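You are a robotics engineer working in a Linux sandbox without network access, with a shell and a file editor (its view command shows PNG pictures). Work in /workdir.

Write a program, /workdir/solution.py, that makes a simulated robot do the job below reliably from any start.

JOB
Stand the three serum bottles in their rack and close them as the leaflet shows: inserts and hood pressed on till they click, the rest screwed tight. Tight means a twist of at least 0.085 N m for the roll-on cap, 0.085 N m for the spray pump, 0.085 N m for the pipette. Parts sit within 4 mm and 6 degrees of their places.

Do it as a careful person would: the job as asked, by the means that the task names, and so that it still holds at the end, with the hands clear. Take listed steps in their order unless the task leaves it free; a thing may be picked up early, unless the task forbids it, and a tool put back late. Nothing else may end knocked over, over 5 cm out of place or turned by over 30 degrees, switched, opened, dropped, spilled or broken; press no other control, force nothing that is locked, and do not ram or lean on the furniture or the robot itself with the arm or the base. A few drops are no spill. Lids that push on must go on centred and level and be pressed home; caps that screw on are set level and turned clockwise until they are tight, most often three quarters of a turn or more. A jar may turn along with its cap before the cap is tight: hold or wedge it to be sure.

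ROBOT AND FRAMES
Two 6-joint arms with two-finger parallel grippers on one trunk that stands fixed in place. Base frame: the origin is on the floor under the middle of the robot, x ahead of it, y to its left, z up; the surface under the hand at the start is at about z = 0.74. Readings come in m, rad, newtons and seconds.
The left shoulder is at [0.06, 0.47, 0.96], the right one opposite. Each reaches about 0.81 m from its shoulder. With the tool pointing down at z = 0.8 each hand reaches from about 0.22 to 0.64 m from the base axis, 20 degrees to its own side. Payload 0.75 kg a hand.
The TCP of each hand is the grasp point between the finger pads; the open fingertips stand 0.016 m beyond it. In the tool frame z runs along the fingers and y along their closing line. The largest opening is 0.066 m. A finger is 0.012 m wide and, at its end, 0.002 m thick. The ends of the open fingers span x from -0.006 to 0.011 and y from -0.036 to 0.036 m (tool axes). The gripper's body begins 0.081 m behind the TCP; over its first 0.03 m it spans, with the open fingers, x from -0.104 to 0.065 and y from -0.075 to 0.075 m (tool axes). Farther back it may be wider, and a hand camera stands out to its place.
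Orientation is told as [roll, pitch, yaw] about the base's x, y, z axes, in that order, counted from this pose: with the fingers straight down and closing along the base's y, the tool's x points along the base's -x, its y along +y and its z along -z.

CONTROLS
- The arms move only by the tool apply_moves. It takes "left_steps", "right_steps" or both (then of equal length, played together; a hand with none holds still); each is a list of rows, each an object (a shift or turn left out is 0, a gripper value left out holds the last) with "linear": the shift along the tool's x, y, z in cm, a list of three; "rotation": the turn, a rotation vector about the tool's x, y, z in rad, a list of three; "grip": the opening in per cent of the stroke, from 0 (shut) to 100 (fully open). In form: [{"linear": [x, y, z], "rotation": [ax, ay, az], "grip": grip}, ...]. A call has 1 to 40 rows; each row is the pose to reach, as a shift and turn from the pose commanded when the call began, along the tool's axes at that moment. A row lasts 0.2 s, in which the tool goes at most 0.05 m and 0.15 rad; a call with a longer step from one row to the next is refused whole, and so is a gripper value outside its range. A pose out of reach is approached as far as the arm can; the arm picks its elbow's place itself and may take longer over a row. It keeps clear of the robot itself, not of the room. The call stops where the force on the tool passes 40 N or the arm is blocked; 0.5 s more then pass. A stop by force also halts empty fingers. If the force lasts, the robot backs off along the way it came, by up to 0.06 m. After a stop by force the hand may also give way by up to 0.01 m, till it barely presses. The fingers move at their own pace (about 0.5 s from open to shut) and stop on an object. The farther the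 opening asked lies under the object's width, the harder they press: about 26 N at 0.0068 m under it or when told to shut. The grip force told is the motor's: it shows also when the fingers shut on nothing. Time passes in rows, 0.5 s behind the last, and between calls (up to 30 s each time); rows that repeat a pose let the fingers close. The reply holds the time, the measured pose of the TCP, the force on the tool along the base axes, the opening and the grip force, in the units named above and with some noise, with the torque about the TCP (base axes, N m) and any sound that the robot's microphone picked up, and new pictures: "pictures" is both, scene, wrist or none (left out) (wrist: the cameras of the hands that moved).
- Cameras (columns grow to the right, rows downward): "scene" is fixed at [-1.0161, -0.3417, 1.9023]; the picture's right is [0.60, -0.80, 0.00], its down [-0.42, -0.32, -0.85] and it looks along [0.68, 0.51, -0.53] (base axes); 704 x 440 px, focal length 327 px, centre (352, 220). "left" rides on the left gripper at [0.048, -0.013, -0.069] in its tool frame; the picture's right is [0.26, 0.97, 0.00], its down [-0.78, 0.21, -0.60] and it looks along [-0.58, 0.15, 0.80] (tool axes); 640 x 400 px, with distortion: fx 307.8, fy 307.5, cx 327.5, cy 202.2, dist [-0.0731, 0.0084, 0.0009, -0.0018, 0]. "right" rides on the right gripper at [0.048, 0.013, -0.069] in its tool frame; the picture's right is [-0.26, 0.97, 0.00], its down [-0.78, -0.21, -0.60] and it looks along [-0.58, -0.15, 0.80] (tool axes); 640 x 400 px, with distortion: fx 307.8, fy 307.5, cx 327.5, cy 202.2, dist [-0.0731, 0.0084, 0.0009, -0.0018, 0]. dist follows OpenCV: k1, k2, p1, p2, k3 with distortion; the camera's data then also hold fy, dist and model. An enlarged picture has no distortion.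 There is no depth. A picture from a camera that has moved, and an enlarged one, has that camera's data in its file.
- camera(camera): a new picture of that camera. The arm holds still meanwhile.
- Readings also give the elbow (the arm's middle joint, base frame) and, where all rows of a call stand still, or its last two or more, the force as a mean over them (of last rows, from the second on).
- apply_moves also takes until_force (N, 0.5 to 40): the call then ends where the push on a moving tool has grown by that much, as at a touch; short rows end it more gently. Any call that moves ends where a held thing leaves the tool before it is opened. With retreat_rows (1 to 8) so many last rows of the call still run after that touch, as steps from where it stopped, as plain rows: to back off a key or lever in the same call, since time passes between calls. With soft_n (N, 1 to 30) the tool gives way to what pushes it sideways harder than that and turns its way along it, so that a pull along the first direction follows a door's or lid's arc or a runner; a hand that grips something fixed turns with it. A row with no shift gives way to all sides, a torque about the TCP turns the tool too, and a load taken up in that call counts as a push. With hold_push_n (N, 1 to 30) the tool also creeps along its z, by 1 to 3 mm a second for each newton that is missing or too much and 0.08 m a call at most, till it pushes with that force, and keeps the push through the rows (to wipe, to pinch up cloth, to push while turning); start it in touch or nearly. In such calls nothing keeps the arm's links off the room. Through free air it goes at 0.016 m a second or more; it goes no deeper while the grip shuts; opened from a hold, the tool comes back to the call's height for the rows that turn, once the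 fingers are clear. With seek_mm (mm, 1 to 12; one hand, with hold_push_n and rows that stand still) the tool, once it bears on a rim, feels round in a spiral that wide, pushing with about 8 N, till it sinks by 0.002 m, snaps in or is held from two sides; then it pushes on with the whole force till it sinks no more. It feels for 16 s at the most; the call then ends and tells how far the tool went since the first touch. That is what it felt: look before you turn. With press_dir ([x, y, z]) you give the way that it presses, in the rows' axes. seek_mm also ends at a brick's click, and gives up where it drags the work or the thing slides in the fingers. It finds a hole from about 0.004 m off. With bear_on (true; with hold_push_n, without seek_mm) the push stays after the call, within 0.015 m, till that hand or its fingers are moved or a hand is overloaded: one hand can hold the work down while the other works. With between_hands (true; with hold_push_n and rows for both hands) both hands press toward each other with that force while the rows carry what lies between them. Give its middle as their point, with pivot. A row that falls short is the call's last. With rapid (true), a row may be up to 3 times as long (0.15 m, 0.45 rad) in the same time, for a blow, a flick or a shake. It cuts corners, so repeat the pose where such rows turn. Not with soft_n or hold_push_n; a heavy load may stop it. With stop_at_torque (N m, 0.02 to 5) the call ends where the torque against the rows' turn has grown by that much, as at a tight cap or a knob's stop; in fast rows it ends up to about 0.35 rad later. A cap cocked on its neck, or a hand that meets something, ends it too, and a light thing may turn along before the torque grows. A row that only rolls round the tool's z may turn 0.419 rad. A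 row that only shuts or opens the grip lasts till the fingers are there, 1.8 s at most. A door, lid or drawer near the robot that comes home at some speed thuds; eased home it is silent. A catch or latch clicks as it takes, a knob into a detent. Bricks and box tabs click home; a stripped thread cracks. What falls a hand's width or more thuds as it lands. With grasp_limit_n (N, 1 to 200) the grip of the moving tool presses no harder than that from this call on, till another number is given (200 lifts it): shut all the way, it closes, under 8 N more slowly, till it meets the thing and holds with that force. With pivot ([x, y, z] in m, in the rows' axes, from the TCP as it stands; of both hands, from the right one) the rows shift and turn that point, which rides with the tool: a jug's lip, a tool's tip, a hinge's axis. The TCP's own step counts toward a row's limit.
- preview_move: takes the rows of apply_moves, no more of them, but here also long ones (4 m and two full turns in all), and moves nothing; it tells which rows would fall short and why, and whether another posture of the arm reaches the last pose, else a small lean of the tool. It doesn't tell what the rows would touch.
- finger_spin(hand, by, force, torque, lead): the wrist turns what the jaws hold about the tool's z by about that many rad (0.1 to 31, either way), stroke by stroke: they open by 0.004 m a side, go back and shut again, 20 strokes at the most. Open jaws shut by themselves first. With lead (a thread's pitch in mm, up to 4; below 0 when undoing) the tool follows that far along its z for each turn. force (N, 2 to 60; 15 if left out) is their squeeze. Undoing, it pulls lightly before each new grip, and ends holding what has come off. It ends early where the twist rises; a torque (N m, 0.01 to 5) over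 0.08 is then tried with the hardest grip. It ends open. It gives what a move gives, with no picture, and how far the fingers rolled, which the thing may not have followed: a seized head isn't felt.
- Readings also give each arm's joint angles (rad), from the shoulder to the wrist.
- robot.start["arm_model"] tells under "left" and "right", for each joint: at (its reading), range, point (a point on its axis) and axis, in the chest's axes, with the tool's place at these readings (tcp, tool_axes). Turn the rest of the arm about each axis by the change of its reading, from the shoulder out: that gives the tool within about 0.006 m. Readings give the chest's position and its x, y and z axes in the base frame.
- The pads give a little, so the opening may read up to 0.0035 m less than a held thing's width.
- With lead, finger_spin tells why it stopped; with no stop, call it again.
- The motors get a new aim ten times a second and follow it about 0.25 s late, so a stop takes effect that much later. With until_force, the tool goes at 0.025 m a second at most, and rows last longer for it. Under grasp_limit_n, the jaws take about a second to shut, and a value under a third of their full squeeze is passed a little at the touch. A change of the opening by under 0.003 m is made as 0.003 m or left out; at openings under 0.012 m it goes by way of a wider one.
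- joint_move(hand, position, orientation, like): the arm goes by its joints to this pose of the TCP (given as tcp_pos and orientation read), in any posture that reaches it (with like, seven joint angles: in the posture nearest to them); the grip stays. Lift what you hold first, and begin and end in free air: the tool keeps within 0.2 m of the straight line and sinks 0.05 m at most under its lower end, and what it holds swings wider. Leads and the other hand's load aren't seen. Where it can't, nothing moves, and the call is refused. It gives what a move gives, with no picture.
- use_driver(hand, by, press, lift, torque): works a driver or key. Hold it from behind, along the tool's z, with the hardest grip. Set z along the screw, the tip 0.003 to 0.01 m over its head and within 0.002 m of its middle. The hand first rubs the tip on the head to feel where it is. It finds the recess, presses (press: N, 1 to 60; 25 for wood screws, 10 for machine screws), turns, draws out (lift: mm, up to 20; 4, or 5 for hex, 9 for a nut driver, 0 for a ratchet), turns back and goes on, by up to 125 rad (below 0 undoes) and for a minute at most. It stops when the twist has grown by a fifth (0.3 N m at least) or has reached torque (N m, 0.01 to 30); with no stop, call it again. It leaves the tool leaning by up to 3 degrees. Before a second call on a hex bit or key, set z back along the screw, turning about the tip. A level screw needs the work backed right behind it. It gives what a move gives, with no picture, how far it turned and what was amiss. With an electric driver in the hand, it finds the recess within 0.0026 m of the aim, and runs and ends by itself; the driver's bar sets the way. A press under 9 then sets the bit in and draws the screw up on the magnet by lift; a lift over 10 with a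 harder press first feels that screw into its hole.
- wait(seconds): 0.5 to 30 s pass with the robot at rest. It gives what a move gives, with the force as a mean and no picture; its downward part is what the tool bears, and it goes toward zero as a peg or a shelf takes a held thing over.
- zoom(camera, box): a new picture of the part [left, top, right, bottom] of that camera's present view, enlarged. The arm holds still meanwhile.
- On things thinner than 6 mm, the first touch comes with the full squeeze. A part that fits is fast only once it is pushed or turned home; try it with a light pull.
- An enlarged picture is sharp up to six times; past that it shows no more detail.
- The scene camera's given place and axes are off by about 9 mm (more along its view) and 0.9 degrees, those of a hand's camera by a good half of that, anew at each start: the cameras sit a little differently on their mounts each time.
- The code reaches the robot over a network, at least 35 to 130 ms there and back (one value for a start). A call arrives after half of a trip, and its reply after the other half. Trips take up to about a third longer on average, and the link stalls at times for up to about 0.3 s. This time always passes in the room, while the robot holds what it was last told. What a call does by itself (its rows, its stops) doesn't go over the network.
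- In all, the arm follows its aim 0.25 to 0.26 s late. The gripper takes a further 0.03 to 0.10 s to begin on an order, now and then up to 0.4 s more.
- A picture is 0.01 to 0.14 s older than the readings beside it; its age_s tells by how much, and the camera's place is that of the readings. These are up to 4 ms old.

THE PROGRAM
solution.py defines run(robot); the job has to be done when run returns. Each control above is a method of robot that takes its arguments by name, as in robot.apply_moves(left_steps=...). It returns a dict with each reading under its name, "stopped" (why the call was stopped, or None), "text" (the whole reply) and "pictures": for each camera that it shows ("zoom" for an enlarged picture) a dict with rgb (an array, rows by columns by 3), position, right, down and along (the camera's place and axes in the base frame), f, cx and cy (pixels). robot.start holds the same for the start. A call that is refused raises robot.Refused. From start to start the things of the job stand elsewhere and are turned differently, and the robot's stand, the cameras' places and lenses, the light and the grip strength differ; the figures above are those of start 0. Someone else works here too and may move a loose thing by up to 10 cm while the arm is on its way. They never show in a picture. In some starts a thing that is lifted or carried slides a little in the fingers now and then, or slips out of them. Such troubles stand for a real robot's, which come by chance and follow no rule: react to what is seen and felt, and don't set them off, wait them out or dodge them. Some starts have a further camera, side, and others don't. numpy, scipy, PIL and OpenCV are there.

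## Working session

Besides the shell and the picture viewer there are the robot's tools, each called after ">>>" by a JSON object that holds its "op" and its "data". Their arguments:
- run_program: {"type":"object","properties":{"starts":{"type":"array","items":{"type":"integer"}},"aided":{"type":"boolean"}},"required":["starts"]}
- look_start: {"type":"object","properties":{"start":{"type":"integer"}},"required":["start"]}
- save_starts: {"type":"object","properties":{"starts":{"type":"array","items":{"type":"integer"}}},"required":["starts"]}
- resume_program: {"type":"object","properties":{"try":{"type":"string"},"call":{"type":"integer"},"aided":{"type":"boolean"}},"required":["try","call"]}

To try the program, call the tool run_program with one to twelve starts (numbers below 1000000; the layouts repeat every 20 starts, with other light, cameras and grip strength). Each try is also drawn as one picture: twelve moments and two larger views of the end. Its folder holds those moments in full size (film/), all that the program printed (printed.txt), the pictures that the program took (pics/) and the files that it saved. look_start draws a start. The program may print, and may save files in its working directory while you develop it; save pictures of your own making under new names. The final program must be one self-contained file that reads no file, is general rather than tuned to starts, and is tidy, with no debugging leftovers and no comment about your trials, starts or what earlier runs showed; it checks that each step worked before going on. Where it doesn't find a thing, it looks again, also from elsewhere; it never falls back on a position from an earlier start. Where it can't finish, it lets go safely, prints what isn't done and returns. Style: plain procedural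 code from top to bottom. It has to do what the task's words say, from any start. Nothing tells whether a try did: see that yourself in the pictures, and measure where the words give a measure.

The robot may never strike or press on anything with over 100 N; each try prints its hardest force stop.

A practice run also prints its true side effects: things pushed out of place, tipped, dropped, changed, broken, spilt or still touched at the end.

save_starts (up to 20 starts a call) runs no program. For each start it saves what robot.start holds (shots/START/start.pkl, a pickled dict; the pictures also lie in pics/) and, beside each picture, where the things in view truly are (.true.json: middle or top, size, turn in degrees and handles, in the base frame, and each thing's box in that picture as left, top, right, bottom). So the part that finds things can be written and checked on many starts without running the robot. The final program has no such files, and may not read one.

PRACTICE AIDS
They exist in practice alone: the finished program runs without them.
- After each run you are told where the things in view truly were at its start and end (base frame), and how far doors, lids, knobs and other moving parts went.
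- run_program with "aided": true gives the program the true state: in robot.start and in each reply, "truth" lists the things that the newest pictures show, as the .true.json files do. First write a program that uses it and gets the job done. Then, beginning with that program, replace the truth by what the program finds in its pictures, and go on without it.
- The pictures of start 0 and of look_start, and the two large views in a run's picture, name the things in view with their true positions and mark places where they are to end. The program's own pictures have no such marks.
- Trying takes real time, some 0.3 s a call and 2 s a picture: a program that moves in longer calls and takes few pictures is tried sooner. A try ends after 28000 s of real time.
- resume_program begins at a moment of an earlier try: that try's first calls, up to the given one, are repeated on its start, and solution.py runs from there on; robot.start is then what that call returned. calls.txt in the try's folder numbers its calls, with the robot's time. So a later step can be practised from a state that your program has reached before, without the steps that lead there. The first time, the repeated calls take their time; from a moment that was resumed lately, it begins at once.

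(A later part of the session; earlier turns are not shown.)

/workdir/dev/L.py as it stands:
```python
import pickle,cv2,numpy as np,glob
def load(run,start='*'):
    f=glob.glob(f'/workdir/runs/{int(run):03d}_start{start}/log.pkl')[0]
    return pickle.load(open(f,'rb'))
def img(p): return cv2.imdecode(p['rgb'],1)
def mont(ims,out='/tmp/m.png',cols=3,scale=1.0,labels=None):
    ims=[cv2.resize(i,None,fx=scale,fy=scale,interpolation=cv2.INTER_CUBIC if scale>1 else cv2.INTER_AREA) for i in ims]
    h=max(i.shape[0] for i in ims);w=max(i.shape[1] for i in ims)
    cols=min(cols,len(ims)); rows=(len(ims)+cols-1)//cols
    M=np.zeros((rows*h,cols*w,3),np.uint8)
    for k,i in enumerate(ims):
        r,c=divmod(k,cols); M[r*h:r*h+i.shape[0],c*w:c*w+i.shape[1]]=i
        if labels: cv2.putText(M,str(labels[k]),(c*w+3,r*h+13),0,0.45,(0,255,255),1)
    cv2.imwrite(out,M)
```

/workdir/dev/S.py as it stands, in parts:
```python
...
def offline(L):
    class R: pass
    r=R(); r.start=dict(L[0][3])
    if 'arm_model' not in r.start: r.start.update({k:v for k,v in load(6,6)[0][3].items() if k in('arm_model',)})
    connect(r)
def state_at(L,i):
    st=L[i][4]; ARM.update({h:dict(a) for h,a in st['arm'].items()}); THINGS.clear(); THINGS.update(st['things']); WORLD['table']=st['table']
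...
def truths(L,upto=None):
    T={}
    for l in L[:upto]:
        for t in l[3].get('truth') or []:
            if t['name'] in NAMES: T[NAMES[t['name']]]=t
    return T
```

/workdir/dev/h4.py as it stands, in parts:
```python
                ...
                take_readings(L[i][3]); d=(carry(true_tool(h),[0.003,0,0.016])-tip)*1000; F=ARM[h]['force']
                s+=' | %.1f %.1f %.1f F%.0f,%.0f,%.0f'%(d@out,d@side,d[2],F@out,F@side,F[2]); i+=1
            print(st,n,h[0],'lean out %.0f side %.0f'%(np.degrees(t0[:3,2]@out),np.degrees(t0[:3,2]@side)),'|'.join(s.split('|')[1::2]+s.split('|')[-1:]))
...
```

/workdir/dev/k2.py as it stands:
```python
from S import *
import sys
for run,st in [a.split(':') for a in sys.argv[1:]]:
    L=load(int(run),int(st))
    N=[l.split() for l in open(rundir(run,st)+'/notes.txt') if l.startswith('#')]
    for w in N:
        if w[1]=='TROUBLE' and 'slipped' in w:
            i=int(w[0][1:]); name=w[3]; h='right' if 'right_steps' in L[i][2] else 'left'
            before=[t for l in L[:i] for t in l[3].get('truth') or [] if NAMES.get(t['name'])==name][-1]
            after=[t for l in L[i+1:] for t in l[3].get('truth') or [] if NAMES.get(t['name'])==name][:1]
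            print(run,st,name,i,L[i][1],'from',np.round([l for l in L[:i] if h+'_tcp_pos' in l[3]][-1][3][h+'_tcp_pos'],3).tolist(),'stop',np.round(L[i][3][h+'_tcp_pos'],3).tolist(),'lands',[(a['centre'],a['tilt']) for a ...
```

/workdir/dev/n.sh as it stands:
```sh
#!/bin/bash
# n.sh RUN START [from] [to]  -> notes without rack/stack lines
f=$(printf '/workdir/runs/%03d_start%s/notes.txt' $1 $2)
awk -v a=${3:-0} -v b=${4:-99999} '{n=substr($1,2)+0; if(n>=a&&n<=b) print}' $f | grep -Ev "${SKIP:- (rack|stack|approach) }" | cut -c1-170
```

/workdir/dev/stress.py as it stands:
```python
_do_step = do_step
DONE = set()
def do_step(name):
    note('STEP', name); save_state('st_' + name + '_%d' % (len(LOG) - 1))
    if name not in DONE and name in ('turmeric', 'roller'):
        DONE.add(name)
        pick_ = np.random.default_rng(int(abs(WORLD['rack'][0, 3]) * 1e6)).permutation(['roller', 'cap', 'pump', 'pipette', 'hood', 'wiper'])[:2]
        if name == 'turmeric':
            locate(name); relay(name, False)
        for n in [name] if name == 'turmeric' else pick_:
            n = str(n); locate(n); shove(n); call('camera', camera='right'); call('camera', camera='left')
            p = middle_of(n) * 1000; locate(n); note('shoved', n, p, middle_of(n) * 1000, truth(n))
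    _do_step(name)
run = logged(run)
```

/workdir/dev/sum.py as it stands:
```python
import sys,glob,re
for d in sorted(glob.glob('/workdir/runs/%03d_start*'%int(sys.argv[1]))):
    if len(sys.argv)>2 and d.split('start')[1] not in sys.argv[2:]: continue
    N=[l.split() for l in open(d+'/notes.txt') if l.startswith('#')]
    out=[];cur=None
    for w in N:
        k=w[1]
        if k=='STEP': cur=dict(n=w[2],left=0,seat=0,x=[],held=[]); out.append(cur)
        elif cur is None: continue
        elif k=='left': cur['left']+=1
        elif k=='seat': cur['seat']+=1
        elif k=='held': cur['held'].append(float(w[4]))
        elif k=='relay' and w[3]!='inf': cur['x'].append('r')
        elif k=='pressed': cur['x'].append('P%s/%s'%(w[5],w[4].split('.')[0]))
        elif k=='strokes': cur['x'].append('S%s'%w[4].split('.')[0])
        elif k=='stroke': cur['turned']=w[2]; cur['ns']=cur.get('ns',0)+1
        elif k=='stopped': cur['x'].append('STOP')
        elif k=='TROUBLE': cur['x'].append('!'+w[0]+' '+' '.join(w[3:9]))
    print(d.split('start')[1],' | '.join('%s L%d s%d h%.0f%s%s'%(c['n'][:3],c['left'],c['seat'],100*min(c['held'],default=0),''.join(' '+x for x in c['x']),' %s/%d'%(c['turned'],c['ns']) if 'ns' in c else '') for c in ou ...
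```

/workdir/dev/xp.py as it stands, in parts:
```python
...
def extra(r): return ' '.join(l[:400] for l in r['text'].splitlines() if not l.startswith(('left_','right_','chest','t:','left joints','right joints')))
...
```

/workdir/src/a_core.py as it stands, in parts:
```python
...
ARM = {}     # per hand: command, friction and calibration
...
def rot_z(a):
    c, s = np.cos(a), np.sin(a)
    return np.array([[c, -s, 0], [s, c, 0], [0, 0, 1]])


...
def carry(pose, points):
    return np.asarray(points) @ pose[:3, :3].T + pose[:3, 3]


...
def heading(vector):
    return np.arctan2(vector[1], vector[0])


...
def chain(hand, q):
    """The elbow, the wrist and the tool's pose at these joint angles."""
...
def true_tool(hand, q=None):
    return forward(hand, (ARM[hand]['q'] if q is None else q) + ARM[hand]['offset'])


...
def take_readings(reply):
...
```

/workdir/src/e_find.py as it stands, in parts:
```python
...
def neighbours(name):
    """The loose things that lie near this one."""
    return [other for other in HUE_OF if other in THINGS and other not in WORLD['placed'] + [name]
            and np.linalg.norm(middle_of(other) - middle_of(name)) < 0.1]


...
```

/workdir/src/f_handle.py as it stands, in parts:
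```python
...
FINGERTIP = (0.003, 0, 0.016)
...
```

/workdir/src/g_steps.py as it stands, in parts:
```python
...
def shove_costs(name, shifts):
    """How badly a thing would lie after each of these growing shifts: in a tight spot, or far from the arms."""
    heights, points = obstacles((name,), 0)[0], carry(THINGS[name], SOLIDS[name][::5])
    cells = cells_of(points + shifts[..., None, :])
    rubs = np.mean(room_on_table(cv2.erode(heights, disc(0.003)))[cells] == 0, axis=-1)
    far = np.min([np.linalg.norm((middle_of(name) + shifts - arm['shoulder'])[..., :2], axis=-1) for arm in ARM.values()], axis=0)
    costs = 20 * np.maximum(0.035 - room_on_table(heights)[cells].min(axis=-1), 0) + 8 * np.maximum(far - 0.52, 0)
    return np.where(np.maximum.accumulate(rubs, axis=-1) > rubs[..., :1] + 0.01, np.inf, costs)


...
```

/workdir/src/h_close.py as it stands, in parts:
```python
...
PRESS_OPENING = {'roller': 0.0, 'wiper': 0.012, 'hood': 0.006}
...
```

>>> {"op": "run_program", "data": {"starts": [57,58,62,65,66,68,69,70,71,72], "aided": true}}

```text
start 57: the program ran to its end; ended at 3455 s after 1178 calls; force stops 0; side effects: sr ball is still touched; picture: runs/034_start57/film.png
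truly, at the start (base frame, m): bottle rack middle [0.498, -0.195, 0.757], turned -180.0 degrees; lemon serum bottle middle [0.536, -0.1, 0.776], turned 70.0 degrees; rose serum bottle middle [0.434, -0.078, 0.776], turned 113.0 degrees; turmeric serum bottle middle [0.315, -0.174, 0.776], turned -17.0 degrees; roller ball middle [0.313, -0.098, 0.749], turned -145.0 degrees; roll-on cap middle [0.427, -0.45, 0.753], turned 115.0 degrees; spray pump middle [0.34, -0.239, 0.753], turned 169.0 degrees; pump hood middle [0.439, 0.013, 0.753], turned -54.0 degrees; neck wiper middle [0.291, 0.05, 0.746], turned -169.0 degrees; pipette middle [0.516, -0.015, 0.753], turned 93.0 degrees; pipette block middle [0.46, -0.34, 0.766], turned -90.0 degrees; honey pot middle [0.35, 0.165, 0.766], turned -90.0 degrees; flour pot middle [0.44, 0.165, 0.763], turned -90.0 degrees; juice beaker middle [0.35, 0.245, 0.765], turned -90.0 degrees; cork stopper middle [0.525, 0.165, 0.75], turned -90.0 degrees; strainer middle [0.45, 0.245, 0.75], turned -90.0 degrees
truly, at the end (base frame, m): 
The turmeric has slipped out of the fingers.
The turmeric was not found.
The turmeric was not found.
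The turmeric was not found.
The turmeric was not found.
The turmeric was not found.
The turmeric was not found.
The turmeric was not found.
Not done: turmeric, roller, wiper, cap, pump, hood, pipette

start 58: the program ran to its end; ended at 3954 s after 1430 calls; force stops 0; side effects: sr ball on the floor; mb cork was pushed out of place; mb leaflet was pushed out of place; picture: runs/034_start58/film.png
truly, at the start (base frame, m): bottle rack middle [0.468, 0.055, 0.757], turned 178.0 degrees; lemon serum bottle middle [0.308, -0.312, 0.776], turned -6.0 degrees; rose serum bottle middle [0.382, -0.136, 0.776], turned 46.0 degrees; turmeric serum bottle middle [0.36, -0.031, 0.776], turned 40.0 degrees; roll-on cap middle [0.466, -0.166, 0.753], turned 160.0 degrees; spray pump middle [0.303, -0.202, 0.753], turned 137.0 degrees; pump hood middle [0.452, -0.103, 0.753], turned -47.0 degrees; neck wiper middle [0.395, -0.263, 0.746], turned -124.0 degrees; pipette middle [0.516, -0.244, 0.753], turned 29.0 degrees; honey pot middle [0.3, 0.165, 0.766], turned -90.0 degrees; flour pot middle [0.39, 0.165, 0.763], turned -90.0 degrees; pipette block middle [0.41, -0.34, 0.766], turned -90.0 degrees; cork stopper middle [0.475, 0.165, 0.75], turned -90.0 degrees; juice beaker middle [0.3, 0.245, 0.765], turned -90.0 degrees; strainer middle [0.4, 0.245, 0.75], turned -90.0 degrees; reamer cone middle [0.5, 0.245, 0.764], turned -90.0 degrees
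truly, at the end (base frame, m): bottle rack middle [0.633, 0.289, 0.757], turned -137.0 degrees; lemon serum bottle middle [0.688, 0.34, 0.791], turned -137.0 degrees; rose serum bottle middle [0.633, 0.29, 0.788], turned 44.0 degrees; turmeric serum bottle middle [0.59, 0.248, 0.788], turned 134.0 degrees; roll-on cap middle [0.466, -0.166, 0.753], turned 160.0 degrees; spray pump middle [0.327, -0.031, 0.757], turned 35.0 degrees; pump hood middle [0.428, -0.114, 0.753], turned -43.0 degrees; neck wiper middle [0.404, -0.228, 0.746], turned -127.0 degrees; pipette middle [0.516, -0.244, 0.753], turned 29.0 degrees; stirring spoon middle [0.28, 0.54, 0.761], turned -90.0 degrees; pipette block middle [0.41, -0.34, 0.766], turned -90.0 degrees; mask board middle [0.425, 0.45, 0.76], turned -90.0 degrees; spoon rest middle [0.28, 0.545, 0.747], turned -90.0 degrees; juice beaker middle [0.3, 0.245, 0.765], turned -90.0 degrees; strainer middle [0.4, 0.245, 0.75], turned -90.0 degrees; reamer cone middle [0.5, 0.245, 0.764], turned -90.0 degrees
The robot refused apply_moves: row 1 steps farther than a row can; nothing moved.
The roller does not sit in its place.
The roller was not found.
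The roller was not found.
The pump was not found.
The roller was not found.
The roller was not found.
The roller was not found.
Not done: roller, wiper, cap, pump, hood, pipette

start 62: the program ran to its end; ended at 2303 s after 1298 calls; force stops 0; side effects: none; picture: runs/034_start62/film.png
truly, at the start (base frame, m): bottle rack middle [0.451, -0.126, 0.757], turned 95.0 degrees; rose serum bottle middle [0.487, 0.018, 0.776], turned 109.0 degrees; turmeric serum bottle middle [0.312, -0.164, 0.776], turned 172.0 degrees; roller ball middle [0.579, -0.027, 0.749], turned 48.0 degrees; roll-on cap middle [0.583, -0.188, 0.753], turned 36.0 degrees; spray pump middle [0.31, -0.057, 0.753], turned 128.0 degrees; pump hood middle [0.406, -0.412, 0.753], turned -9.0 degrees; neck wiper middle [0.347, -0.268, 0.746], turned -7.0 degrees; pipette middle [0.396, 0.016, 0.753], turned 176.0 degrees; honey pot middle [0.35, 0.165, 0.766], turned -90.0 degrees; flour pot middle [0.44, 0.165, 0.763], turned -90.0 degrees; juice beaker middle [0.35, 0.245, 0.765], turned -90.0 degrees; pipette block middle [0.46, -0.34, 0.766], turned -90.0 degrees; strainer middle [0.45, 0.245, 0.75], turned -90.0 degrees; cork stopper middle [0.525, 0.165, 0.75], turned -90.0 degrees; cut lemon middle [0.325, 0.351, 0.757], turned -90.0 degrees
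truly, at the end (base frame, m): bottle rack middle [0.451, -0.126, 0.757], turned 94.0 degrees; lemon serum bottle middle [0.456, -0.186, 0.788], turned -178.0 degrees; rose serum bottle middle [0.451, -0.126, 0.788], turned 93.0 degrees; turmeric serum bottle middle [0.447, -0.066, 0.788], turned -178.0 degrees; roll-on cap middle [0.456, -0.186, 0.827], turned 102.0 degrees; spray pump middle [0.451, -0.126, 0.807], turned 165.0 degrees; pump hood middle [0.451, -0.126, 0.841], turned 28.0 degrees; pipette middle [0.447, -0.066, 0.811], turned 151.0 degrees; stirring spoon middle [0.33, 0.54, 0.761], turned -90.0 degrees; cut lemon middle [0.325, 0.351, 0.757], turned -90.0 degrees; pipette block middle [0.46, -0.34, 0.766], turned -90.0 degrees; spoon rest middle [0.33, 0.545, 0.747], turned -90.0 degrees; mask board middle [0.475, 0.45, 0.76], turned -90.0 degrees; juice beaker middle [0.35, 0.245, 0.765], turned -90.0 degrees; strainer middle [0.45, 0.245, 0.75], turned -90.0 degrees; honey pot middle [0.35, 0.165, 0.766], turned -90.0 degrees
The roller has slid too far in the fingers.
All three bottles stand closed in the rack.

start 65: the program ran to its end; ended at 2690 s after 1459 calls; force stops 0; side effects: none; picture: runs/034_start65/film.png
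truly, at the start (base frame, m): bottle rack middle [0.483, -0.101, 0.757], turned -104.0 degrees; lemon serum bottle middle [0.308, -0.215, 0.776], turned -90.0 degrees; rose serum bottle middle [0.583, 0.021, 0.776], turned -120.0 degrees; turmeric serum bottle middle [0.473, -0.263, 0.776], turned 2.0 degrees; roller ball middle [0.368, -0.004, 0.749], turned 139.0 degrees; roll-on cap middle [0.394, -0.422, 0.753], turned 158.0 degrees; spray pump middle [0.341, -0.118, 0.753], turned -133.0 degrees; pump hood middle [0.327, 0.059, 0.753], turned -77.0 degrees; neck wiper middle [0.383, -0.211, 0.746], turned -8.0 degrees; pipette middle [0.37, -0.273, 0.753], turned -13.0 degrees; pipette block middle [0.46, -0.34, 0.766], turned -90.0 degrees; honey pot middle [0.35, 0.165, 0.766], turned -90.0 degrees; flour pot middle [0.44, 0.165, 0.763], turned -90.0 degrees; juice beaker middle [0.35, 0.245, 0.765], turned -90.0 degrees; strainer middle [0.45, 0.245, 0.75], turned -90.0 degrees; cork stopper middle [0.525, 0.165, 0.75], turned -90.0 degrees
truly, at the end (base frame, m): bottle rack middle [0.483, -0.101, 0.757], turned -104.0 degrees; lemon serum bottle middle [0.498, -0.043, 0.788], turned 163.0 degrees; rose serum bottle middle [0.484, -0.101, 0.788], turned -16.0 degrees; turmeric serum bottle middle [0.469, -0.16, 0.788], turned 73.0 degrees; roll-on cap middle [0.498, -0.043, 0.827], turned -130.0 degrees; spray pump middle [0.484, -0.101, 0.807], turned -77.0 degrees; pump hood middle [0.484, -0.101, 0.841], turned -91.0 degrees; pipette middle [0.469, -0.16, 0.811], turned -74.0 degrees; pipette block middle [0.46, -0.34, 0.766], turned -90.0 degrees; mask board middle [0.475, 0.45, 0.76], turned -90.0 degrees; juice beaker middle [0.35, 0.245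, 0.765], turned -90.0 degrees; honey pot middle [0.35, 0.165, 0.766], turned -90.0 degrees; reamer cone middle [0.55, 0.245, 0.764], turned -90.0 degrees
The roller cannot be put in its place as it is held.
All three bottles stand closed in the rack.

start 66: the program ran to its end; ended at 2377 s after 1333 calls; force stops 0; side effects: none; picture: runs/034_start66/film.png
truly, at the start (base frame, m): bottle rack middle [0.467, -0.068, 0.757], turned 93.0 degrees; lemon serum bottle middle [0.555, 0.049, 0.776], turned -28.0 degrees; rose serum bottle middle [0.335, -0.076, 0.776], turned -62.0 degrees; turmeric serum bottle middle [0.385, 0.072, 0.776], turned 176.0 degrees; roller ball middle [0.391, -0.104, 0.749], turned 109.0 degrees; roll-on cap middle [0.463, -0.238, 0.753], turned -102.0 degrees; spray pump middle [0.326, -0.197, 0.753], turned -19.0 degrees; pump hood middle [0.345, -0.298, 0.753], turned -67.0 degrees; neck wiper middle [0.413, -0.231, 0.746], turned -72.0 degrees; pipette middle [0.434, -0.474, 0.753], turned -74.0 degrees; honey pot middle [0.35, 0.165, 0.766], turned -90.0 degrees; flour pot middle [0.44, 0.165, 0.763], turned -90.0 degrees; pipette block middle [0.46, -0.34, 0.766], turned -90.0 degrees; juice beaker middle [0.35, 0.245, 0.765], turned -90.0 degrees; cork stopper middle [0.525, 0.165, 0.75], turned -90.0 degrees; strainer middle [0.45, 0.245, 0.75], turned -90.0 degrees
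truly, at the end (base frame, m): bottle rack middle [0.466, -0.068, 0.757], turned 93.0 degrees; lemon serum bottle middle [0.47, -0.128, 0.788], turned -89.0 degrees; rose serum bottle middle [0.466, -0.068, 0.788], turned -88.0 degrees; turmeric serum bottle middle [0.463, -0.008, 0.788], turned -180.0 degrees; roll-on cap middle [0.47, -0.128, 0.827], turned -73.0 degrees; pump hood middle [0.466, -0.068, 0.841], turned -49.0 degrees; pipette middle [0.463, -0.008, 0.811], turned 174.0 degrees; stirring spoon middle [0.331, 0.54, 0.761], turned -90.0 degrees; cut lemon middle [0.325, 0.35, 0.757], turned -90.0 degrees; pipette block middle [0.46, -0.34, 0.766], turned -90.0 degrees; spoon rest middle [0.33, 0.545, 0.747], turned -90.0 degrees; mask board middle [0.475, 0.45, 0.76], turned -90.0 degrees; juice beaker middle [0.35, 0.245, 0.765], turned -90.0 degrees; strainer middle [0.45, 0.245, 0.75], turned -90.0 degrees; honey pot middle [0.35, 0.165, 0.766], turned -90.0 degrees; reamer cone middle [0.55, 0.245, 0.764], turned -90.0 degrees
All three bottles stand closed in the rack.

start 68: the program ran to its end; ended at 859 s after 373 calls; force stops 0; side effects: none; picture: runs/034_start68/film.png
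truly, at the start (base frame, m): bottle rack middle [0.479, -0.215, 0.757], turned 39.0 degrees; lemon serum bottle middle [0.324, -0.143, 0.776], turned 97.0 degrees; rose serum bottle middle [0.524, 0.051, 0.776], turned 164.0 degrees; turmeric serum bottle middle [0.555, -0.067, 0.776], turned 2.0 degrees; roller ball middle [0.348, -0.354, 0.749], turned 16.0 degrees; roll-on cap middle [0.42, 0.064, 0.753], turned 132.0 degrees; spray pump middle [0.296, -0.228, 0.753], turned 61.0 degrees; pump hood middle [0.507, -0.047, 0.753], turned -94.0 degrees; pipette middle [0.424, -0.062, 0.753], turned -141.0 degrees; stirring spoon middle [0.331, 0.54, 0.761], turned -90.0 degrees; spoon rest middle [0.33, 0.545, 0.747], turned -90.0 degrees; paste bowl middle [0.445, 0.69, 0.764], turned -90.0 degrees; mask board middle [0.475, 0.45, 0.76], turned -90.0 degrees; round brush middle [0.575, 0.663, 0.81], turned -90.0 degrees; tool block middle [0.575, 0.695, 0.76], turned -90.0 degrees; cut lemon middle [0.325, 0.35, 0.757], turned -90.0 degrees
truly, at the end (base frame, m): bottle rack middle [0.479, -0.215, 0.757], turned 39.0 degrees; lemon serum bottle middle [0.433, -0.252, 0.788], turned 129.0 degrees; rose serum bottle middle [0.479, -0.215, 0.788], turned 129.0 degrees; turmeric serum bottle middle [0.395, -0.525, 0.756], turned -80.0 degrees; roller ball middle [0.348, -0.354, 0.749], turned 16.0 degrees; roll-on cap middle [0.42, 0.064, 0.753], turned 132.0 degrees; spray pump middle [0.296, -0.228, 0.753], turned 61.0 degrees; pump hood middle [0.507, -0.047, 0.753], turned -94.0 degrees; neck wiper middle [0.302, -0.37, 0.746], turned -48.0 degrees; pipette middle [0.424, -0.062, 0.753], turned -141.0 degrees; pipette block middle [0.46, -0.34, 0.766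], turned -90.0 degrees; stirring spoon middle [0.331, 0.54, 0.761], turned -90.0 degrees; cut lemon middle [0.325, 0.35, 0.757], turned -90.0 degrees; spoon rest middle [0.33, 0.545, 0.747], turned -90.0 degrees; mask board middle [0.475, 0.45, 0.76], turned -90.0 degrees; juice beaker middle [0.35, 0.245, 0.765], turned -90.0 degrees
The right arm could not go where it was sent.
There is no clear way for the right arm.
There is no clear way for the right arm.
There is no clear way for the right arm.
There is no clear way for the right arm.
There is no clear way for the right arm.
There is no clear way for the right arm.
There is no clear way for the right arm.
There is no clear way for the right arm.
There is no clear way for the right arm.
There is no clear way for the right arm.
Not done: turmeric, roller, wiper, cap, pump, hood, pipette

start 69: the program ran to its end; ended at 1492 s after 740 calls; force stops 0; side effects: none; picture: runs/034_start69/film.png
truly, at the start (base frame, m): bottle rack middle [0.494, -0.145, 0.757], turned 75.0 degrees; lemon serum bottle middle [0.372, -0.001, 0.776], turned -40.0 degrees; rose serum bottle middle [0.321, 0.101, 0.776], turned -102.0 degrees; turmeric serum bottle middle [0.329, -0.079, 0.776], turned 9.0 degrees; roller ball middle [0.344, -0.285, 0.749], turned 149.0 degrees; roll-on cap middle [0.599, -0.011, 0.753], turned -50.0 degrees; spray pump middle [0.61, -0.331, 0.753], turned 88.0 degrees; pump hood middle [0.307, -0.194, 0.753], turned -120.0 degrees; neck wiper middle [0.309, 0.02, 0.746], turned -2.0 degrees; pipette middle [0.38, -0.165, 0.753], turned -101.0 degrees; honey pot middle [0.35, 0.165, 0.766], turned -90.0 degrees; flour pot middle [0.44, 0.165, 0.763], turned -90.0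 degrees; juice beaker middle [0.35, 0.245, 0.765], turned -90.0 degrees; cork stopper middle [0.525, 0.165, 0.75], turned -90.0 degrees; strainer middle [0.45, 0.245, 0.75], turned -90.0 degrees; pipette block middle [0.46, -0.34, 0.766], turned -90.0 degrees
truly, at the end (base frame, m): bottle rack middle [0.494, -0.145, 0.757], turned 75.0 degrees; lemon serum bottle middle [0.478, -0.203, 0.788], turned -15.0 degrees; rose serum bottle middle [0.495, -0.144, 0.788], turned -105.0 degrees; turmeric serum bottle middle [0.51, -0.087, 0.788], turned -15.0 degrees; roller ball middle [0.478, -0.203, 0.828], turned 89.0 degrees; roll-on cap middle [0.594, -0.049, 0.752], turned 44.0 degrees; spray pump middle [0.61, -0.331, 0.753], turned 88.0 degrees; pump hood middle [0.309, -0.221, 0.753], turned -121.0 degrees; neck wiper middle [0.51, -0.087, 0.822], turned -17.0 degrees; pipette middle [0.38, -0.165, 0.753], turned -101.0 degrees; stirring spoon middle [0.331, 0.54, 0.761], turned -90.0 degrees; cut lemon middle [0.325, 0.35, 0.757], turned -90.0 degrees; pipette block middle [0.46, -0.34, 0.766], turned -90.0 degrees; spoon rest middle [0.33, 0.545, 0.747], turned -90.0 degrees; mask board middle [0.475, 0.45, 0.76], turned -90.0 degrees; strainer middle [0.45, 0.245, 0.75], turned -90.0 degrees
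The cap can neither be taken nor pushed clear.
The cap can neither be taken nor pushed clear.
The cap can neither be taken nor pushed clear.
The cap can neither be taken nor pushed clear.
The cap can neither be taken nor pushed clear.
The cap can neither be taken nor pushed clear.
The cap can neither be taken nor pushed clear.
The cap can neither be taken nor pushed clear.
Not done: cap, pump, hood, pipette

start 70: the program ran to its end; ended at 2339 s after 1287 calls; force stops 0; side effects: none; picture: runs/034_start70/film.png
truly, at the start (base frame, m): bottle rack middle [0.46, -0.244, 0.757], turned -106.0 degrees; lemon serum bottle middle [0.479, -0.077, 0.776], turned -152.0 degrees; rose serum bottle middle [0.447, -0.014, 0.776], turned 94.0 degrees; turmeric serum bottle middle [0.578, -0.121, 0.776], turned 16.0 degrees; roller ball middle [0.455, 0.042, 0.749], turned -1.0 degrees; roll-on cap middle [0.593, -0.186, 0.753], turned 122.0 degrees; spray pump middle [0.325, -0.293, 0.753], turned 133.0 degrees; pump hood middle [0.289, -0.177, 0.753], turned -58.0 degrees; neck wiper middle [0.385, -0.096, 0.746], turned 149.0 degrees; pipette middle [0.315, -0.393, 0.753], turned 13.0 degrees; honey pot middle [0.35, 0.115, 0.766], turned -90.0 degrees; pipette block middle [0.46, -0.39, 0.766], turned -90.0 degrees; flour pot middle [0.44, 0.115, 0.763], turned -90.0 degrees; juice beaker middle [0.35, 0.195, 0.765], turned -90.0 degrees; strainer middle [0.45, 0.195, 0.75], turned -90.0 degrees; cork stopper middle [0.525, 0.115, 0.75], turned -90.0 degrees
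truly, at the end (base frame, m): bottle rack middle [0.46, -0.244, 0.757], turned -106.0 degrees; lemon serum bottle middle [0.477, -0.187, 0.788], turned -109.0 degrees; rose serum bottle middle [0.46, -0.244, 0.788], turned 72.0 degrees; turmeric serum bottle middle [0.444, -0.302, 0.788], turned -109.0 degrees; roller ball middle [0.477, -0.187, 0.828], turned 113.0 degrees; roll-on cap middle [0.477, -0.187, 0.827], turned -67.0 degrees; spray pump middle [0.46, -0.244, 0.807], turned -25.0 degrees; pump hood middle [0.46, -0.244, 0.841], turned -73.0 degrees; pipette middle [0.444, -0.302, 0.811], turned -39.0 degrees; stirring spoon middle [0.331, 0.49, 0.761], turned -90.0 degrees; spoon rest middle [0.33, 0.495, 0.747], turned -90.0 degrees; pipette block middle [0.46, -0.39, 0.766], turned -90.0 degrees; cut lemon middle [0.325, 0.3, 0.757], turned -90.0 degrees; mask board middle [0.475, 0.4, 0.76], turned -90.0 degrees; paste bowl middle [0.445, 0.64, 0.764], turned -90.0 degrees; juice beaker middle [0.35, 0.195, 0.765], turned -90.0 degrees
All three bottles stand closed in the rack.

start 71: the program ran to its end; ended at 2244 s after 1190 calls; force stops 0; side effects: none; picture: runs/034_start71/film.png
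truly, at the start (base frame, m): bottle rack middle [0.487, -0.223, 0.757], turned -90.0 degrees; lemon serum bottle middle [0.311, -0.248, 0.776], turned -148.0 degrees; rose serum bottle middle [0.466, -0.03, 0.776], turned 88.0 degrees; turmeric serum bottle middle [0.322, -0.124, 0.776], turned 174.0 degrees; roller ball middle [0.399, -0.026, 0.749], turned -15.0 degrees; roll-on cap middle [0.574, -0.383, 0.753], turned -55.0 degrees; spray pump middle [0.584, -0.139, 0.753], turned 53.0 degrees; pump hood middle [0.352, -0.372, 0.753], turned -31.0 degrees; neck wiper middle [0.37, -0.243, 0.746], turned -146.0 degrees; pipette middle [0.591, -0.275, 0.753], turned -94.0 degrees; honey pot middle [0.35, 0.065, 0.766], turned -90.0 degrees; flour pot middle [0.44, 0.065, 0.763], turned -90.0 degrees; juice beaker middle [0.35, 0.145, 0.765], turned -90.0 degrees; strainer middle [0.45, 0.145, 0.75], turned -90.0 degrees; cork stopper middle [0.525, 0.065, 0.75], turned -90.0 degrees; reamer cone middle [0.55, 0.145, 0.764], turned -90.0 degrees
truly, at the end (base frame, m): bottle rack middle [0.487, -0.223, 0.757], turned -90.0 degrees; lemon serum bottle middle [0.487, -0.163, 0.788], turned -93.0 degrees; rose serum bottle middle [0.487, -0.223, 0.788], turned -2.0 degrees; turmeric serum bottle middle [0.487, -0.283, 0.788], turned 177.0 degrees; roll-on cap middle [0.487, -0.163, 0.827], turned 130.0 degrees; spray pump middle [0.487, -0.223, 0.807], turned -64.0 degrees; pump hood middle [0.487, -0.223, 0.842], turned -16.0 degrees; pipette middle [0.487, -0.283, 0.811], turned 56.0 degrees; stirring spoon middle [0.331, 0.44, 0.761], turned -90.0 degrees; spoon rest middle [0.33, 0.445, 0.747], turned -90.0 degrees; pipette block middle [0.46, -0.44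, 0.766], turned -90.0 degrees; mask board middle [0.475, 0.35, 0.76], turned -90.0 degrees; paste bowl middle [0.445, 0.59, 0.764], turned -90.0 degrees; cut lemon middle [0.325, 0.25, 0.757], turned -90.0 degrees; round brush middle [0.575, 0.563, 0.81], turned -90.0 degrees; juice beaker middle [0.35, 0.145, 0.765], turned -90.0 degrees
All three bottles stand closed in the rack.

start 72: the program ran to its end; ended at 2280 s after 1248 calls; force stops 0; side effects: none; picture: runs/034_start72/film.png
truly, at the start (base frame, m): bottle rack middle [0.566, -0.173, 0.757], turned 82.0 degrees; lemon serum bottle middle [0.422, 0.101, 0.776], turned 71.0 degrees; rose serum bottle middle [0.464, -0.031, 0.776], turned 75.0 degrees; turmeric serum bottle middle [0.324, -0.013, 0.776], turned -37.0 degrees; roller ball middle [0.301, -0.174, 0.749], turned -108.0 degrees; roll-on cap middle [0.545, 0.001, 0.753], turned -139.0 degrees; spray pump middle [0.407, -0.13, 0.753], turned 27.0 degrees; pump hood middle [0.474, 0.056, 0.753], turned 152.0 degrees; neck wiper middle [0.343, -0.244, 0.746], turned 61.0 degrees; pipette middle [0.403, -0.04, 0.753], turned -65.0 degrees; pipette block middle [0.46, -0.34, 0.766], turned -90.0 degrees; honey pot middle [0.35, 0.165, 0.766], turned -90.0 degrees; flour pot middle [0.44, 0.165, 0.763], turned -90.0 degrees; juice beaker middle [0.35, 0.245, 0.765], turned -90.0 degrees; cork stopper middle [0.525, 0.165, 0.75], turned -90.0 degrees; strainer middle [0.45, 0.245, 0.75], turned -90.0 degrees
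truly, at the end (base frame, m): bottle rack middle [0.566, -0.173, 0.757], turned 82.0 degrees; lemon serum bottle middle [0.558, -0.232, 0.788], turned 169.0 degrees; rose serum bottle middle [0.566, -0.173, 0.788], turned -9.0 degrees; turmeric serum bottle middle [0.574, -0.113, 0.788], turned 170.0 degrees; roll-on cap middle [0.558, -0.232, 0.827], turned -79.0 degrees; spray pump middle [0.566, -0.173, 0.807], turned 151.0 degrees; pump hood middle [0.566, -0.173, 0.841], turned 113.0 degrees; pipette middle [0.574, -0.113, 0.811], turned 154.0 degrees; stirring spoon middle [0.331, 0.54, 0.761], turned -90.0 degrees; cut lemon middle [0.325, 0.35, 0.757], turned -90.0 degrees; spoon rest middle [0.33, 0.545, 0.747], turned -90.0 degrees; pipette block middle [0.46, -0.34, 0.766], turned -90.0 degrees; mask board middle [0.475, 0.45, 0.76], turned -90.0 degrees; juice beaker middle [0.35, 0.245, 0.765], turned -90.0 degrees; strainer middle [0.45, 0.245, 0.75], turned -90.0 degrees; honey pot middle [0.35, 0.165, 0.766], turned -90.0 degrees
All three bottles stand closed in the rack.
```

```bash
cd /workdir
dev/n.sh 34 58 | grep -n -B14 -A12 refused | cut -d- -f2- | cut -c1-170
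```

```text
#505 shoved hood [424.1,-104.8,754.5] [429.9,-111.1,754.3] hoo@[428,-114,753] y-43 t0
#515 inspect roller 0.98 1.00 [257.2,8.7,748.1]
#515 direct roller inf None False
#515 relay roller 3.7 right [436.7,-454.8,748.7]
#528 held roller 15.7 0.98 [0.3,0.0,-1.1,9.2]
#531 held roller 15.7 1.00 [-0.0,-0.1,0.1,3.8]
#547 inspect roller 0.90 1.00 [435.8,-450.6,749.3]
#547 direct roller 2.79 right -50.0
#560 held roller 15.7 0.89 [-0.1,-0.1,0.7,12.1]
#564 held roller 15.7 0.91 [0.4,0.0,-1.2,-20.4]
#568 held roller 15.7 0.97 [-0.0,-0.0,0.0,-6.6]
#580 left roller 8.0 [-0.3,0.0] 2.69 rol@[529,53,830] y-89 t1 lem@[528,53,788] y178 t0
#585 seat roller 0.97 0.97 [-0.3,-0.6,2.0] 0.68 rol@[528,53,829] y-89 t0
#588 seat roller 1.00 1.00 [-0.3,-0.2,2.0] 0.66 rol@[528,53,829] y-89 t0
70:#608 TROUBLE the robot refused apply_moves: row 1 steps farther than a row can; nothing moved 
#611 STEP roller
#613 seat roller 0.00 0 [0.0,0.0,0.0] 0.00 rol@[500,373,9] y-115 t90
#616 seat roller 0.00 0 [0.0,0.0,0.0] 0.00 rol@[500,373,9] y-115 t90
#620 seat roller 0.00 0 [-0.0,-0.0,0.0] 0.00 rol@[500,373,9] y-115 t90
#623 seat roller 0.00 0 [0.0,-0.0,0.0] 0.00 rol@[500,373,9] y-115 t90
#627 seat roller 0.00 0 [0.0,-0.0,0.0] 0.00 rol@[500,373,9] y-115 t90
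#643 TROUBLE the roller does not sit in its place 
#645 STEP roller
#654 inspect roller 0.06 0 [533.1,53.3,819.4]
#722 inspect roller 0.12 0.98 [291.1,-190.6,747.9]
#775 inspect roller 0.40 0.85 [289.2,-186.2,748.7]
#775 TROUBLE the roller was not found 
```

```bash
cd /workdir/dev && cat > k4.py <<'EOF'
from S import *
import sys
run,st,a,b=map(int,sys.argv[1:5])
L=load(run,st)
for i in range(a,b+1):
    n,stack,kw,r,s=L[i]
    h='left' if 'left_steps' in kw or kw.get('hand')=='left' else 'right'
    if h+'_tcp_pos' not in r: continue
    rows=kw.get(h+'_steps',[])
    print(i,stack[-28:],h[0],len(rows),(np.array(r[h+'_tcp_pos'])*1000).round().astype(int).tolist(),'q',np.round(r[h+'_joint angles'],2)[[0,1,3,4,5,6]].tolist(),'F',r[h+'_ft_force'],r.get('heard') or '',extra(r)[:int(sys.argv[5]) if len(sys.argv)>5 else 200])
EOF
python3 k4.py 34 58 592 611
```

```text
592 p/do_step/press/come_to/look l 1 [522, 48, 873] q [0.74, 0.9, 0.79, -0.02, 1.17, -0.1] F [-1.3, -0.2, -1.1]  
594 p/press/come_to/slide/follow l 3 [524, 52, 864] q [0.74, 0.89, 0.84, -0.02, 1.12, -0.1] F [6.3, -6.4, -0.8]  
595 p/do_step/press/come_to/look l 1 [524, 52, 864] q [0.74, 0.89, 0.84, -0.02, 1.12, -0.1] F [6.4, -5.8, -0.7]  
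597 p/press/come_to/slide/follow l 3 [522, 50, 859] q [0.74, 0.89, 0.86, -0.02, 1.1, -0.1] F [6.7, -6.2, -1.0]  
598 ep/press/settle/slide/follow l 3 [522, 50, 860] q [0.74, 0.89, 0.85, -0.02, 1.1, -0.1] F [4.1, -4.6, -0.7]  
599 ep/press/settle/slide/follow l 3 [524, 49, 866] q [0.74, 0.89, 0.83, -0.02, 1.12, -0.1] F [-4.7, 5.2, -1.5]  
600 ep/press/settle/slide/follow l 3 [524, 48, 861] q [0.74, 0.9, 0.83, -0.02, 1.11, -0.1] F [-3.3, 1.9, -1.0]  
601 tep/press/lower/slide/follow l 3 [524, 48, 859] q [0.74, 0.9, 0.84, -0.02, 1.1, -0.1] F [-1.6, 1.4, 0.0]  
602 tep/press/lower/slide/follow l 3 [525, 47, 860] q [0.74, 0.9, 0.83, -0.02, 1.1, -0.1] F [-2.0, 2.4, -0.1]  
603 do_step/do_step/press/follow l 3 [524, 48, 858] q [0.74, 0.91, 0.83, -0.02, 1.11, -0.1] F [-6.7, 6.4, 4.0]  
604 do_step/do_step/press/follow l 3 [526, 48, 858] q [0.74, 0.91, 0.83, -0.02, 1.1, -0.1] F [-2.0, 1.4, 7.8]  
605 do_step/do_step/press/follow l 3 [523, 47, 857] q [0.74, 0.91, 0.83, -0.01, 1.11, -0.1] F [1.0, 0.4, 9.1]  
606 do_step/do_step/press/follow l 3 [526, 51, 857] q [0.74, 0.9, 0.84, -0.04, 1.1, -0.09] F [-5.0, 1.5, 12.4]  
607 do_step/do_step/press/follow l 4 [490, 22, 835] q [0.79, 0.94, 0.84, 0.05, 1.11, -0.1] F [-4.4, 5.4, 1.2]  
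608 do_step/do_step/press/follow l 16 [704, 522, 883] q [0.11, 0.93, 0.86, -0.77, 1.07, -0.1] F [2.6, 0.2, 2.0] thud, thud heard: thud, thud
609 free_hands/relax/follow l 3 [704, 522, 882] q [0.11, 0.93, 0.86, -0.77, 1.07, -0.1] F [-3.4, 0.6, -1.6]  
610 free_hands/set_fingers l 3 [704, 521, 882] q [0.11, 0.93, 0.86, -0.76, 1.07, -0.1] F [1.0, 0.5, -1.0]  
611 free_hands/slide/follow l 8 [688, 496, 915] q [0.16, 0.83, 0.94, -0.76, 1.12, -0.08] F [4.1, -0.4, 0.4]  
```

```bash
cd /workdir/dev && cat > k5.py <<'EOF'
from S import *
import sys,os
for run in sys.argv[1:]:
  for d in sorted(glob.glob('/workdir/runs/%03d_start*'%int(run))):
    st=int(d.split('start')[1]); L=load(int(run),st); offline(L)
    i=1
    while i<len(L):
        if L[i][1].endswith('press/follow'):
            h='left' if 'left_steps' in L[i][2] else 'right'; state_at(L,i)
            tool0=true_tool(h); tip0=carry(tool0,FINGERTIP); out=rot_z(heading(tip0-ARM[h]['shoulder']))
            name=min(PRESS_OPENING,key=lambda n:abs(ARM[h]['width']-PRESS_OPENING[n])); s=[]
            while L[i][1].endswith('press/follow'):
                take_readings(L[i][3]); dd=(carry(true_tool(h),FINGERTIP)-tip0)@out*1000; s.append('%.0f,%.0f'%(dd[0],dd[1])+('*' if 'snap' in str(L[i][3].get('heard')) else '')); i+=1
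            mx=max(np.hypot(*map(float,x.strip('*').split(','))) for x in s)
            if mx>2.2 or not s[-1].endswith('*'): print(run,st,name[:3],h[0],'lean',((tool0[:3,2]@out)[:2]*57).round().astype(int),' '.join(s).replace('-0','0'))
            else: print(end='.')
        i+=1
EOF
python3 k5.py 30 31 33 34
```

```text
...31 40 rol r lean [22  3] -2,0 -3,0 -4,0 -4,0 -6,-1 -6,-1 -7,-1 -7,-2 -8,-2 -9,-3*
31 40 wip r lean [10  2] -3,0 -2,0 -2,0 -2,0*
31 40 hoo r lean [16  0] -2,0 -3,0 -4,-1*
31 41 rol r lean [11  1] -1,0 -1,1 -3,0 -3,0 -3,1 -3,1 -2,0*
31 41 wip l lean [22 -2] -2,0 -3,0 -3,0 -4,0 -5,0 -5,0*
31 41 hoo r lean [27 -1] -4,0 -5,0 -5,0 -5,0*
...31 45 rol r lean [16  0] -2,0 -2,0 -2,0 -3,0*
...31 46 wip r lean [16  0] 0,0 -2,0 -2,-1 -4,-1 -3,-1*
31 46 hoo r lean [10  1] -2,-1 -2,-1 -3,-1 -3,-1 -3,-1 -3,0*
.......33 60 hoo r lean [16  0] 0,0 -2,0 0,1 -3,0 0,1 -3,-1*
.........33 67 rol r lean [10  1] 0,2 0,0 -1,2 0,-1*
.....33 74 rol r lean [27  1] -1,0 -2,0 0,0 -4,0*
.33 74 hoo r lean [27 -2] -2,1 -1,-1 -2,5 -2,-25*
34 58 rol l lean [16 -1] -1,0 0,1 -2,-2 -3,3 -10,-43 -197,480
....................
```

```bash
cd /workdir/dev && python3 k2.py 34:57; ./n.sh 34 57 | grep -A7 -B6 slipped | cut -c1-150; python3 - <<'EOF'
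from S import *
L=load(34,57)
T=truths(L); print({k:(v['centre'],v['tilt']) for k,v in T.items()})
print(L[-1][1],L[-1][3]['right_tcp_pos'],L[-1][3]['left_tcp_pos'])
EOF
echo; ./n.sh 34 68 | grep -B8 -m1 -A3 "could not"; echo; ./n.sh 34 69 | grep -E "cap" | head -12; grep -h "shoved" ../runs/034_*/notes.txt | cut -d' ' -f3-5 | python3 -c "
import sys,numpy as np
for l in sys.stdin:
    w=l.split(); print(w[0][:3],round(np.linalg.norm(np.array(eval(w[1]))-eval(w[2]))),end='; ')"
```

```text
34 57 turmeric 354 do_step/do_step/fetch/relay/lay_down/travel/follow from [0.365, -0.048, 0.794] stop [0.385, -0.094, 0.864] lands [([0.278, -0.119, 0.756], 90)] thud stopped in row 13 (right hand): the held thing left the tool; the commanded pose is now the measured one
#312 shove turmeric right [275.4,-12.8,764.5] [28.2,-10.3,0.0] 0.00 tur@[333,-33,756] y51 t90
#331 inspect turmeric 0.86 0.99 [321.1,-23.5,755.4]
#331 shoved turmeric [358.4,-46.2,756.0] [349.7,-45.3,755.9] tur@[352,-41,756] y53 t90
#341 inspect turmeric 0.84 0.96 [321.2,-23.1,755.7]
#341 relay turmeric 1.20 right [348.0,-492.0,741.5]
#353 held turmeric 31.3 0.93 [-0.2,0.1,-0.1,-4.0]
#354 TROUBLE the turmeric has slipped out of the fingers 
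#357 STEP turmeric
#375 inspect turmeric 0.72 0.98 [258.9,-133.6,756.1]
#385 inspect roller 0.10 0.02 [323.2,-96.9,749.9]
#425 inspect roller 0.86 1.00 [299.8,-235.6,751.8]
#425 relay turmeric 1.20 right [333.0,-507.0,741.5]
#436 held turmeric 31.1 0.67 [0.5,0.4,-2.2,15.5]
#440 held turmeric 31.1 0.62 [-0.4,-0.4,1.6,-22.2]
{'rack': ([0.498, -0.195, 0.757], 0), 'lemon': ([0.558, -0.195, 0.788], 0), 'rose': ([0.498, -0.196, 0.788], 0), 'turmeric': ([0.339, -0.499, 0.776], 179), 'roller': ([0.093, -0.037, 0.148], 90), 'cap': ([0.427, -0.45, 0.753], 90), 'pump': ([0.34, -0.239, 0.753], 90), 'hood': ([0.439, 0.013, 0.753], 0), 'wiper': ([0.291, 0.05, 0.746], 0), 'pipette': ([0.516, -0.015, 0.753], 90)}
withdraw/take_turn/travel/follow [0.3259, -0.4308, 1.0916] [0.3274, 0.4279, 1.0953]

#280 held turmeric 31.2 0.96 [-0.0,0.3,0.2,3.8]
#296 inspect turmeric 0.93 0.99 [372.8,-528.2,755.7]
#296 shove turmeric right [458.3,-488.9,762.1] [-26.0,-15.0,0.0] 0.00 tur@[410,-515,756] y-71 t90
#316 inspect turmeric 0.51 0.96 [342.9,-534.1,756.5]
#316 shoved turmeric [380.9,-531.5,755.3] [378.3,-527.6,756.0] tur@[395,-525,756] y-80 t90
#325 inspect turmeric 0.48 0.93 [343.2,-533.9,756.7]
#344 inspect turmeric 0.76 0.98 [410.7,-521.5,756.1]
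#344 relay turmeric 1.74 right [399.0,-471.0,739.1]
#347 TROUBLE the right arm could not go where it was sent 
#350 STEP turmeric
#350 TROUBLE there is no clear way for the right arm 
#353 STEP turmeric

#353 inspect cap 1.00 1.00 [588.4,5.0,752.5]
#353 shove cap left [604.0,28.0,760.2] [-10.3,-28.2,0.0] 43.0 cap@[599,-11,753] y-50 t90
#374 inspect cap 0.59 1.00 [594.0,-44.7,752.6]
#374 shoved cap [589.3,-36.1,752.4] [584.3,-30.7,752.6] cap@[582,-32,752] y35 t90
#617 STEP cap
#627 inspect cap 0.98 1.00 [573.4,-14.8,752.2]
#627 direct cap inf None False
#627 relay cap inf None None
#627 shove cap left [571.3,8.8,760.2] [5.2,-29.5,0.0] 43.0 cap@[582,-32,752] y35 t90
#647 inspect cap 0.74 1.00 [582.3,-34.5,751.9]
#647 direct cap inf None False
#647 relay cap inf None None
tur 9; tur 14; wip 9; hoo 9; tur 3; hoo 6; rol 88; tur 3; cap 16; rol 9; tur 17; pum 2; hoo 3; tur 5; tur 7; hoo 4; cap 7; tur 7; cap 57; hoo 3; tur 8; wip 7; pip 19; tur 14; rol 9; hoo 4; 
```

```bash
cd /workdir/dev && python3 - <<'EOF'
from S import *
L=load(34,57); last=None
for i,l in enumerate(L):
    for t in l[3].get('truth') or []:
        if t['name']=='roller ball' and (last is None or np.linalg.norm(np.subtract(t['centre'],last))>0.004): last=t['centre']; print(i,round(l[3].get('t',0)),last,l[1][-30:])
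    if l[3].get('heard') and i>354: print(i,l[3]['heard'],l[1][-40:],l[3]['right_tcp_pos'])
EOF
python3 k4.py 34 68 345 351 420
```

```text
345 fetch/relay/pick/set_fingers r 3 [454, -490, 838] q [0.12, 0.64, 1.5, -0.34, 1.51, 2.64] F [-3.3, -0.1, -0.2]  
346 tch/relay/pick/travel/follow r 38 [329, -535, 809] q [-0.5, 0.06, 2.73, 1.9, 0.39, 0.59] F [1.3, -0.7, 1.7]  right hand out of reach, approached as far as the arm can: row 36 (row 36: the arm would meet the robot's body; short by 0.014 m and 0.0 rad)
347 ay/pick/travel/follow/anchor r 0 [328, -534, 809] q [-0.5, 0.06, 2.73, 1.89, 0.39, 0.6] F [0.9, 0.3, -3.2]  
348 free_hands/relax/follow r 3 [329, -535, 809] q [-0.5, 0.06, 2.73, 1.89, 0.39, 0.6] F [2.1, -1.1, -4.3]  
349 free_hands/set_fingers r 3 [328, -534, 809] q [-0.5, 0.06, 2.73, 1.87, 0.39, 0.62] F [0.1, -0.6, -4.2]  
350 free_hands/slide/follow r 8 [306, -544, 850] q [-0.61, -0.2, 2.77, 1.35, 0.42, 1.09] F [0.7, -0.9, 1.2]  
351 free_hands/relax/follow r 3 [306, -544, 850] q [-0.61, -0.2, 2.77, 1.35, 0.42, 1.09] F [0.8, 0.0, 0.3]  Traceback (most recent call last):
  File "<stdin>", line 5, in <module>
TypeError: 'NoneType' object is not subscriptable
```

```bash
cd /workdir/dev && python3 - <<'EOF'
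from S import *
L=load(34,57); last=None
for i,l in enumerate(L):
    for t in l[3].get('truth') or []:
        if t['name']=='roller ball' and (last is None or np.linalg.norm(np.subtract(t['centre'],last))>0.01): last=t['centre']; print(i,round(l[3].get('t',0)),last,str(l[1])[-30:])
    if l[3].get('heard') and i>354: print(i,l[3]['heard'],l[1][-40:],l[3]['right_tcp_pos'])
L=load(34,68); offline(L); take_readings(L[346][3]); print(chain('right',ARM['right']['q'])[1], true_tool('right')[:3,:3])
import collections
W=[];SG=[]
for run in (33,34):
  for d in sorted(glob.glob('/workdir/runs/%03d_start*'%run)):
    st=int(d.split('start')[1]); L=load(run,st); offline(L)
    for i,l in enumerate(L[1:],1):
        if 'right_tcp_pos' in l[3]:
            if 'out of reach' in l[3]['text']: print(run,st,i,l[1][-30:],extra(l[3])[-110:])
            h='left' if 'left_steps' in l[2] else 'right'; a=l[4]['arm'][h]; w=chain(h,a['q'])[1]
            if (run,st)!=(34,58): SG.append(a['sag'])
            W.append([w[0],np.hypot(*(w-a['shoulder'])[:2]),w[2],a['q'][2],run*100+st])
W=np.array(W); W=W[W[:,4]!=3468]; print(W[np.argsort(W[:,1])[:40:5]]); print(np.percentile(W[:,3],[90,99,99.9,100]))
print(np.percentile(np.array(SG)*1000,[0,0.1,1,50,99,99.9,100],axis=0).round())
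EOF
```

```text
0 0 [0.313, -0.098, 0.749] None
354 768 [0.093, -0.037, 0.148] h/relay/lay_down/travel/follow
[ 0.22 -0.56  0.97] [[ 0.81  0.21  0.55]
 [ 0.18 -0.98  0.11]
 [ 0.56  0.01 -0.83]]
34 68 346 fetch/relay/pick/travel/follow ched as far as the arm can: row 36 (row 36: the arm would meet the robot's body; short by 0.014 m and 0.0 rad)
[[   0.22    0.17    1.11    2.58 3458.  ]
 [   0.23    0.17    1.1     2.58 3367.  ]
 [   0.22    0.18    1.12    2.53 3458.  ]
 [   0.23    0.18    1.03    2.7  3373.  ]
 [   0.24    0.19    1.02    2.68 3361.  ]
 [   0.23    0.19    1.      2.69 3465.  ]
 [   0.23    0.19    0.96    2.7  3470.  ]
 [   0.24    0.19    1.03    2.65 3462.  ]]
[1.88 2.45 2.63 2.7 ]
[[-18. -42. -40. -34. -20. -21.]
 [ -6. -38. -34. -29. -17. -18.]
 [ -4. -34. -25. -15. -12.  -9.]
 [  0. -20.  -5.   1.  -1.  -0.]
 [  5.   1.  11.  13.   9.  11.]
 [ 13.  10.  20.  21.  14.  21.]
 [ 14.  17.  30.  25.  17.  27.]]
```

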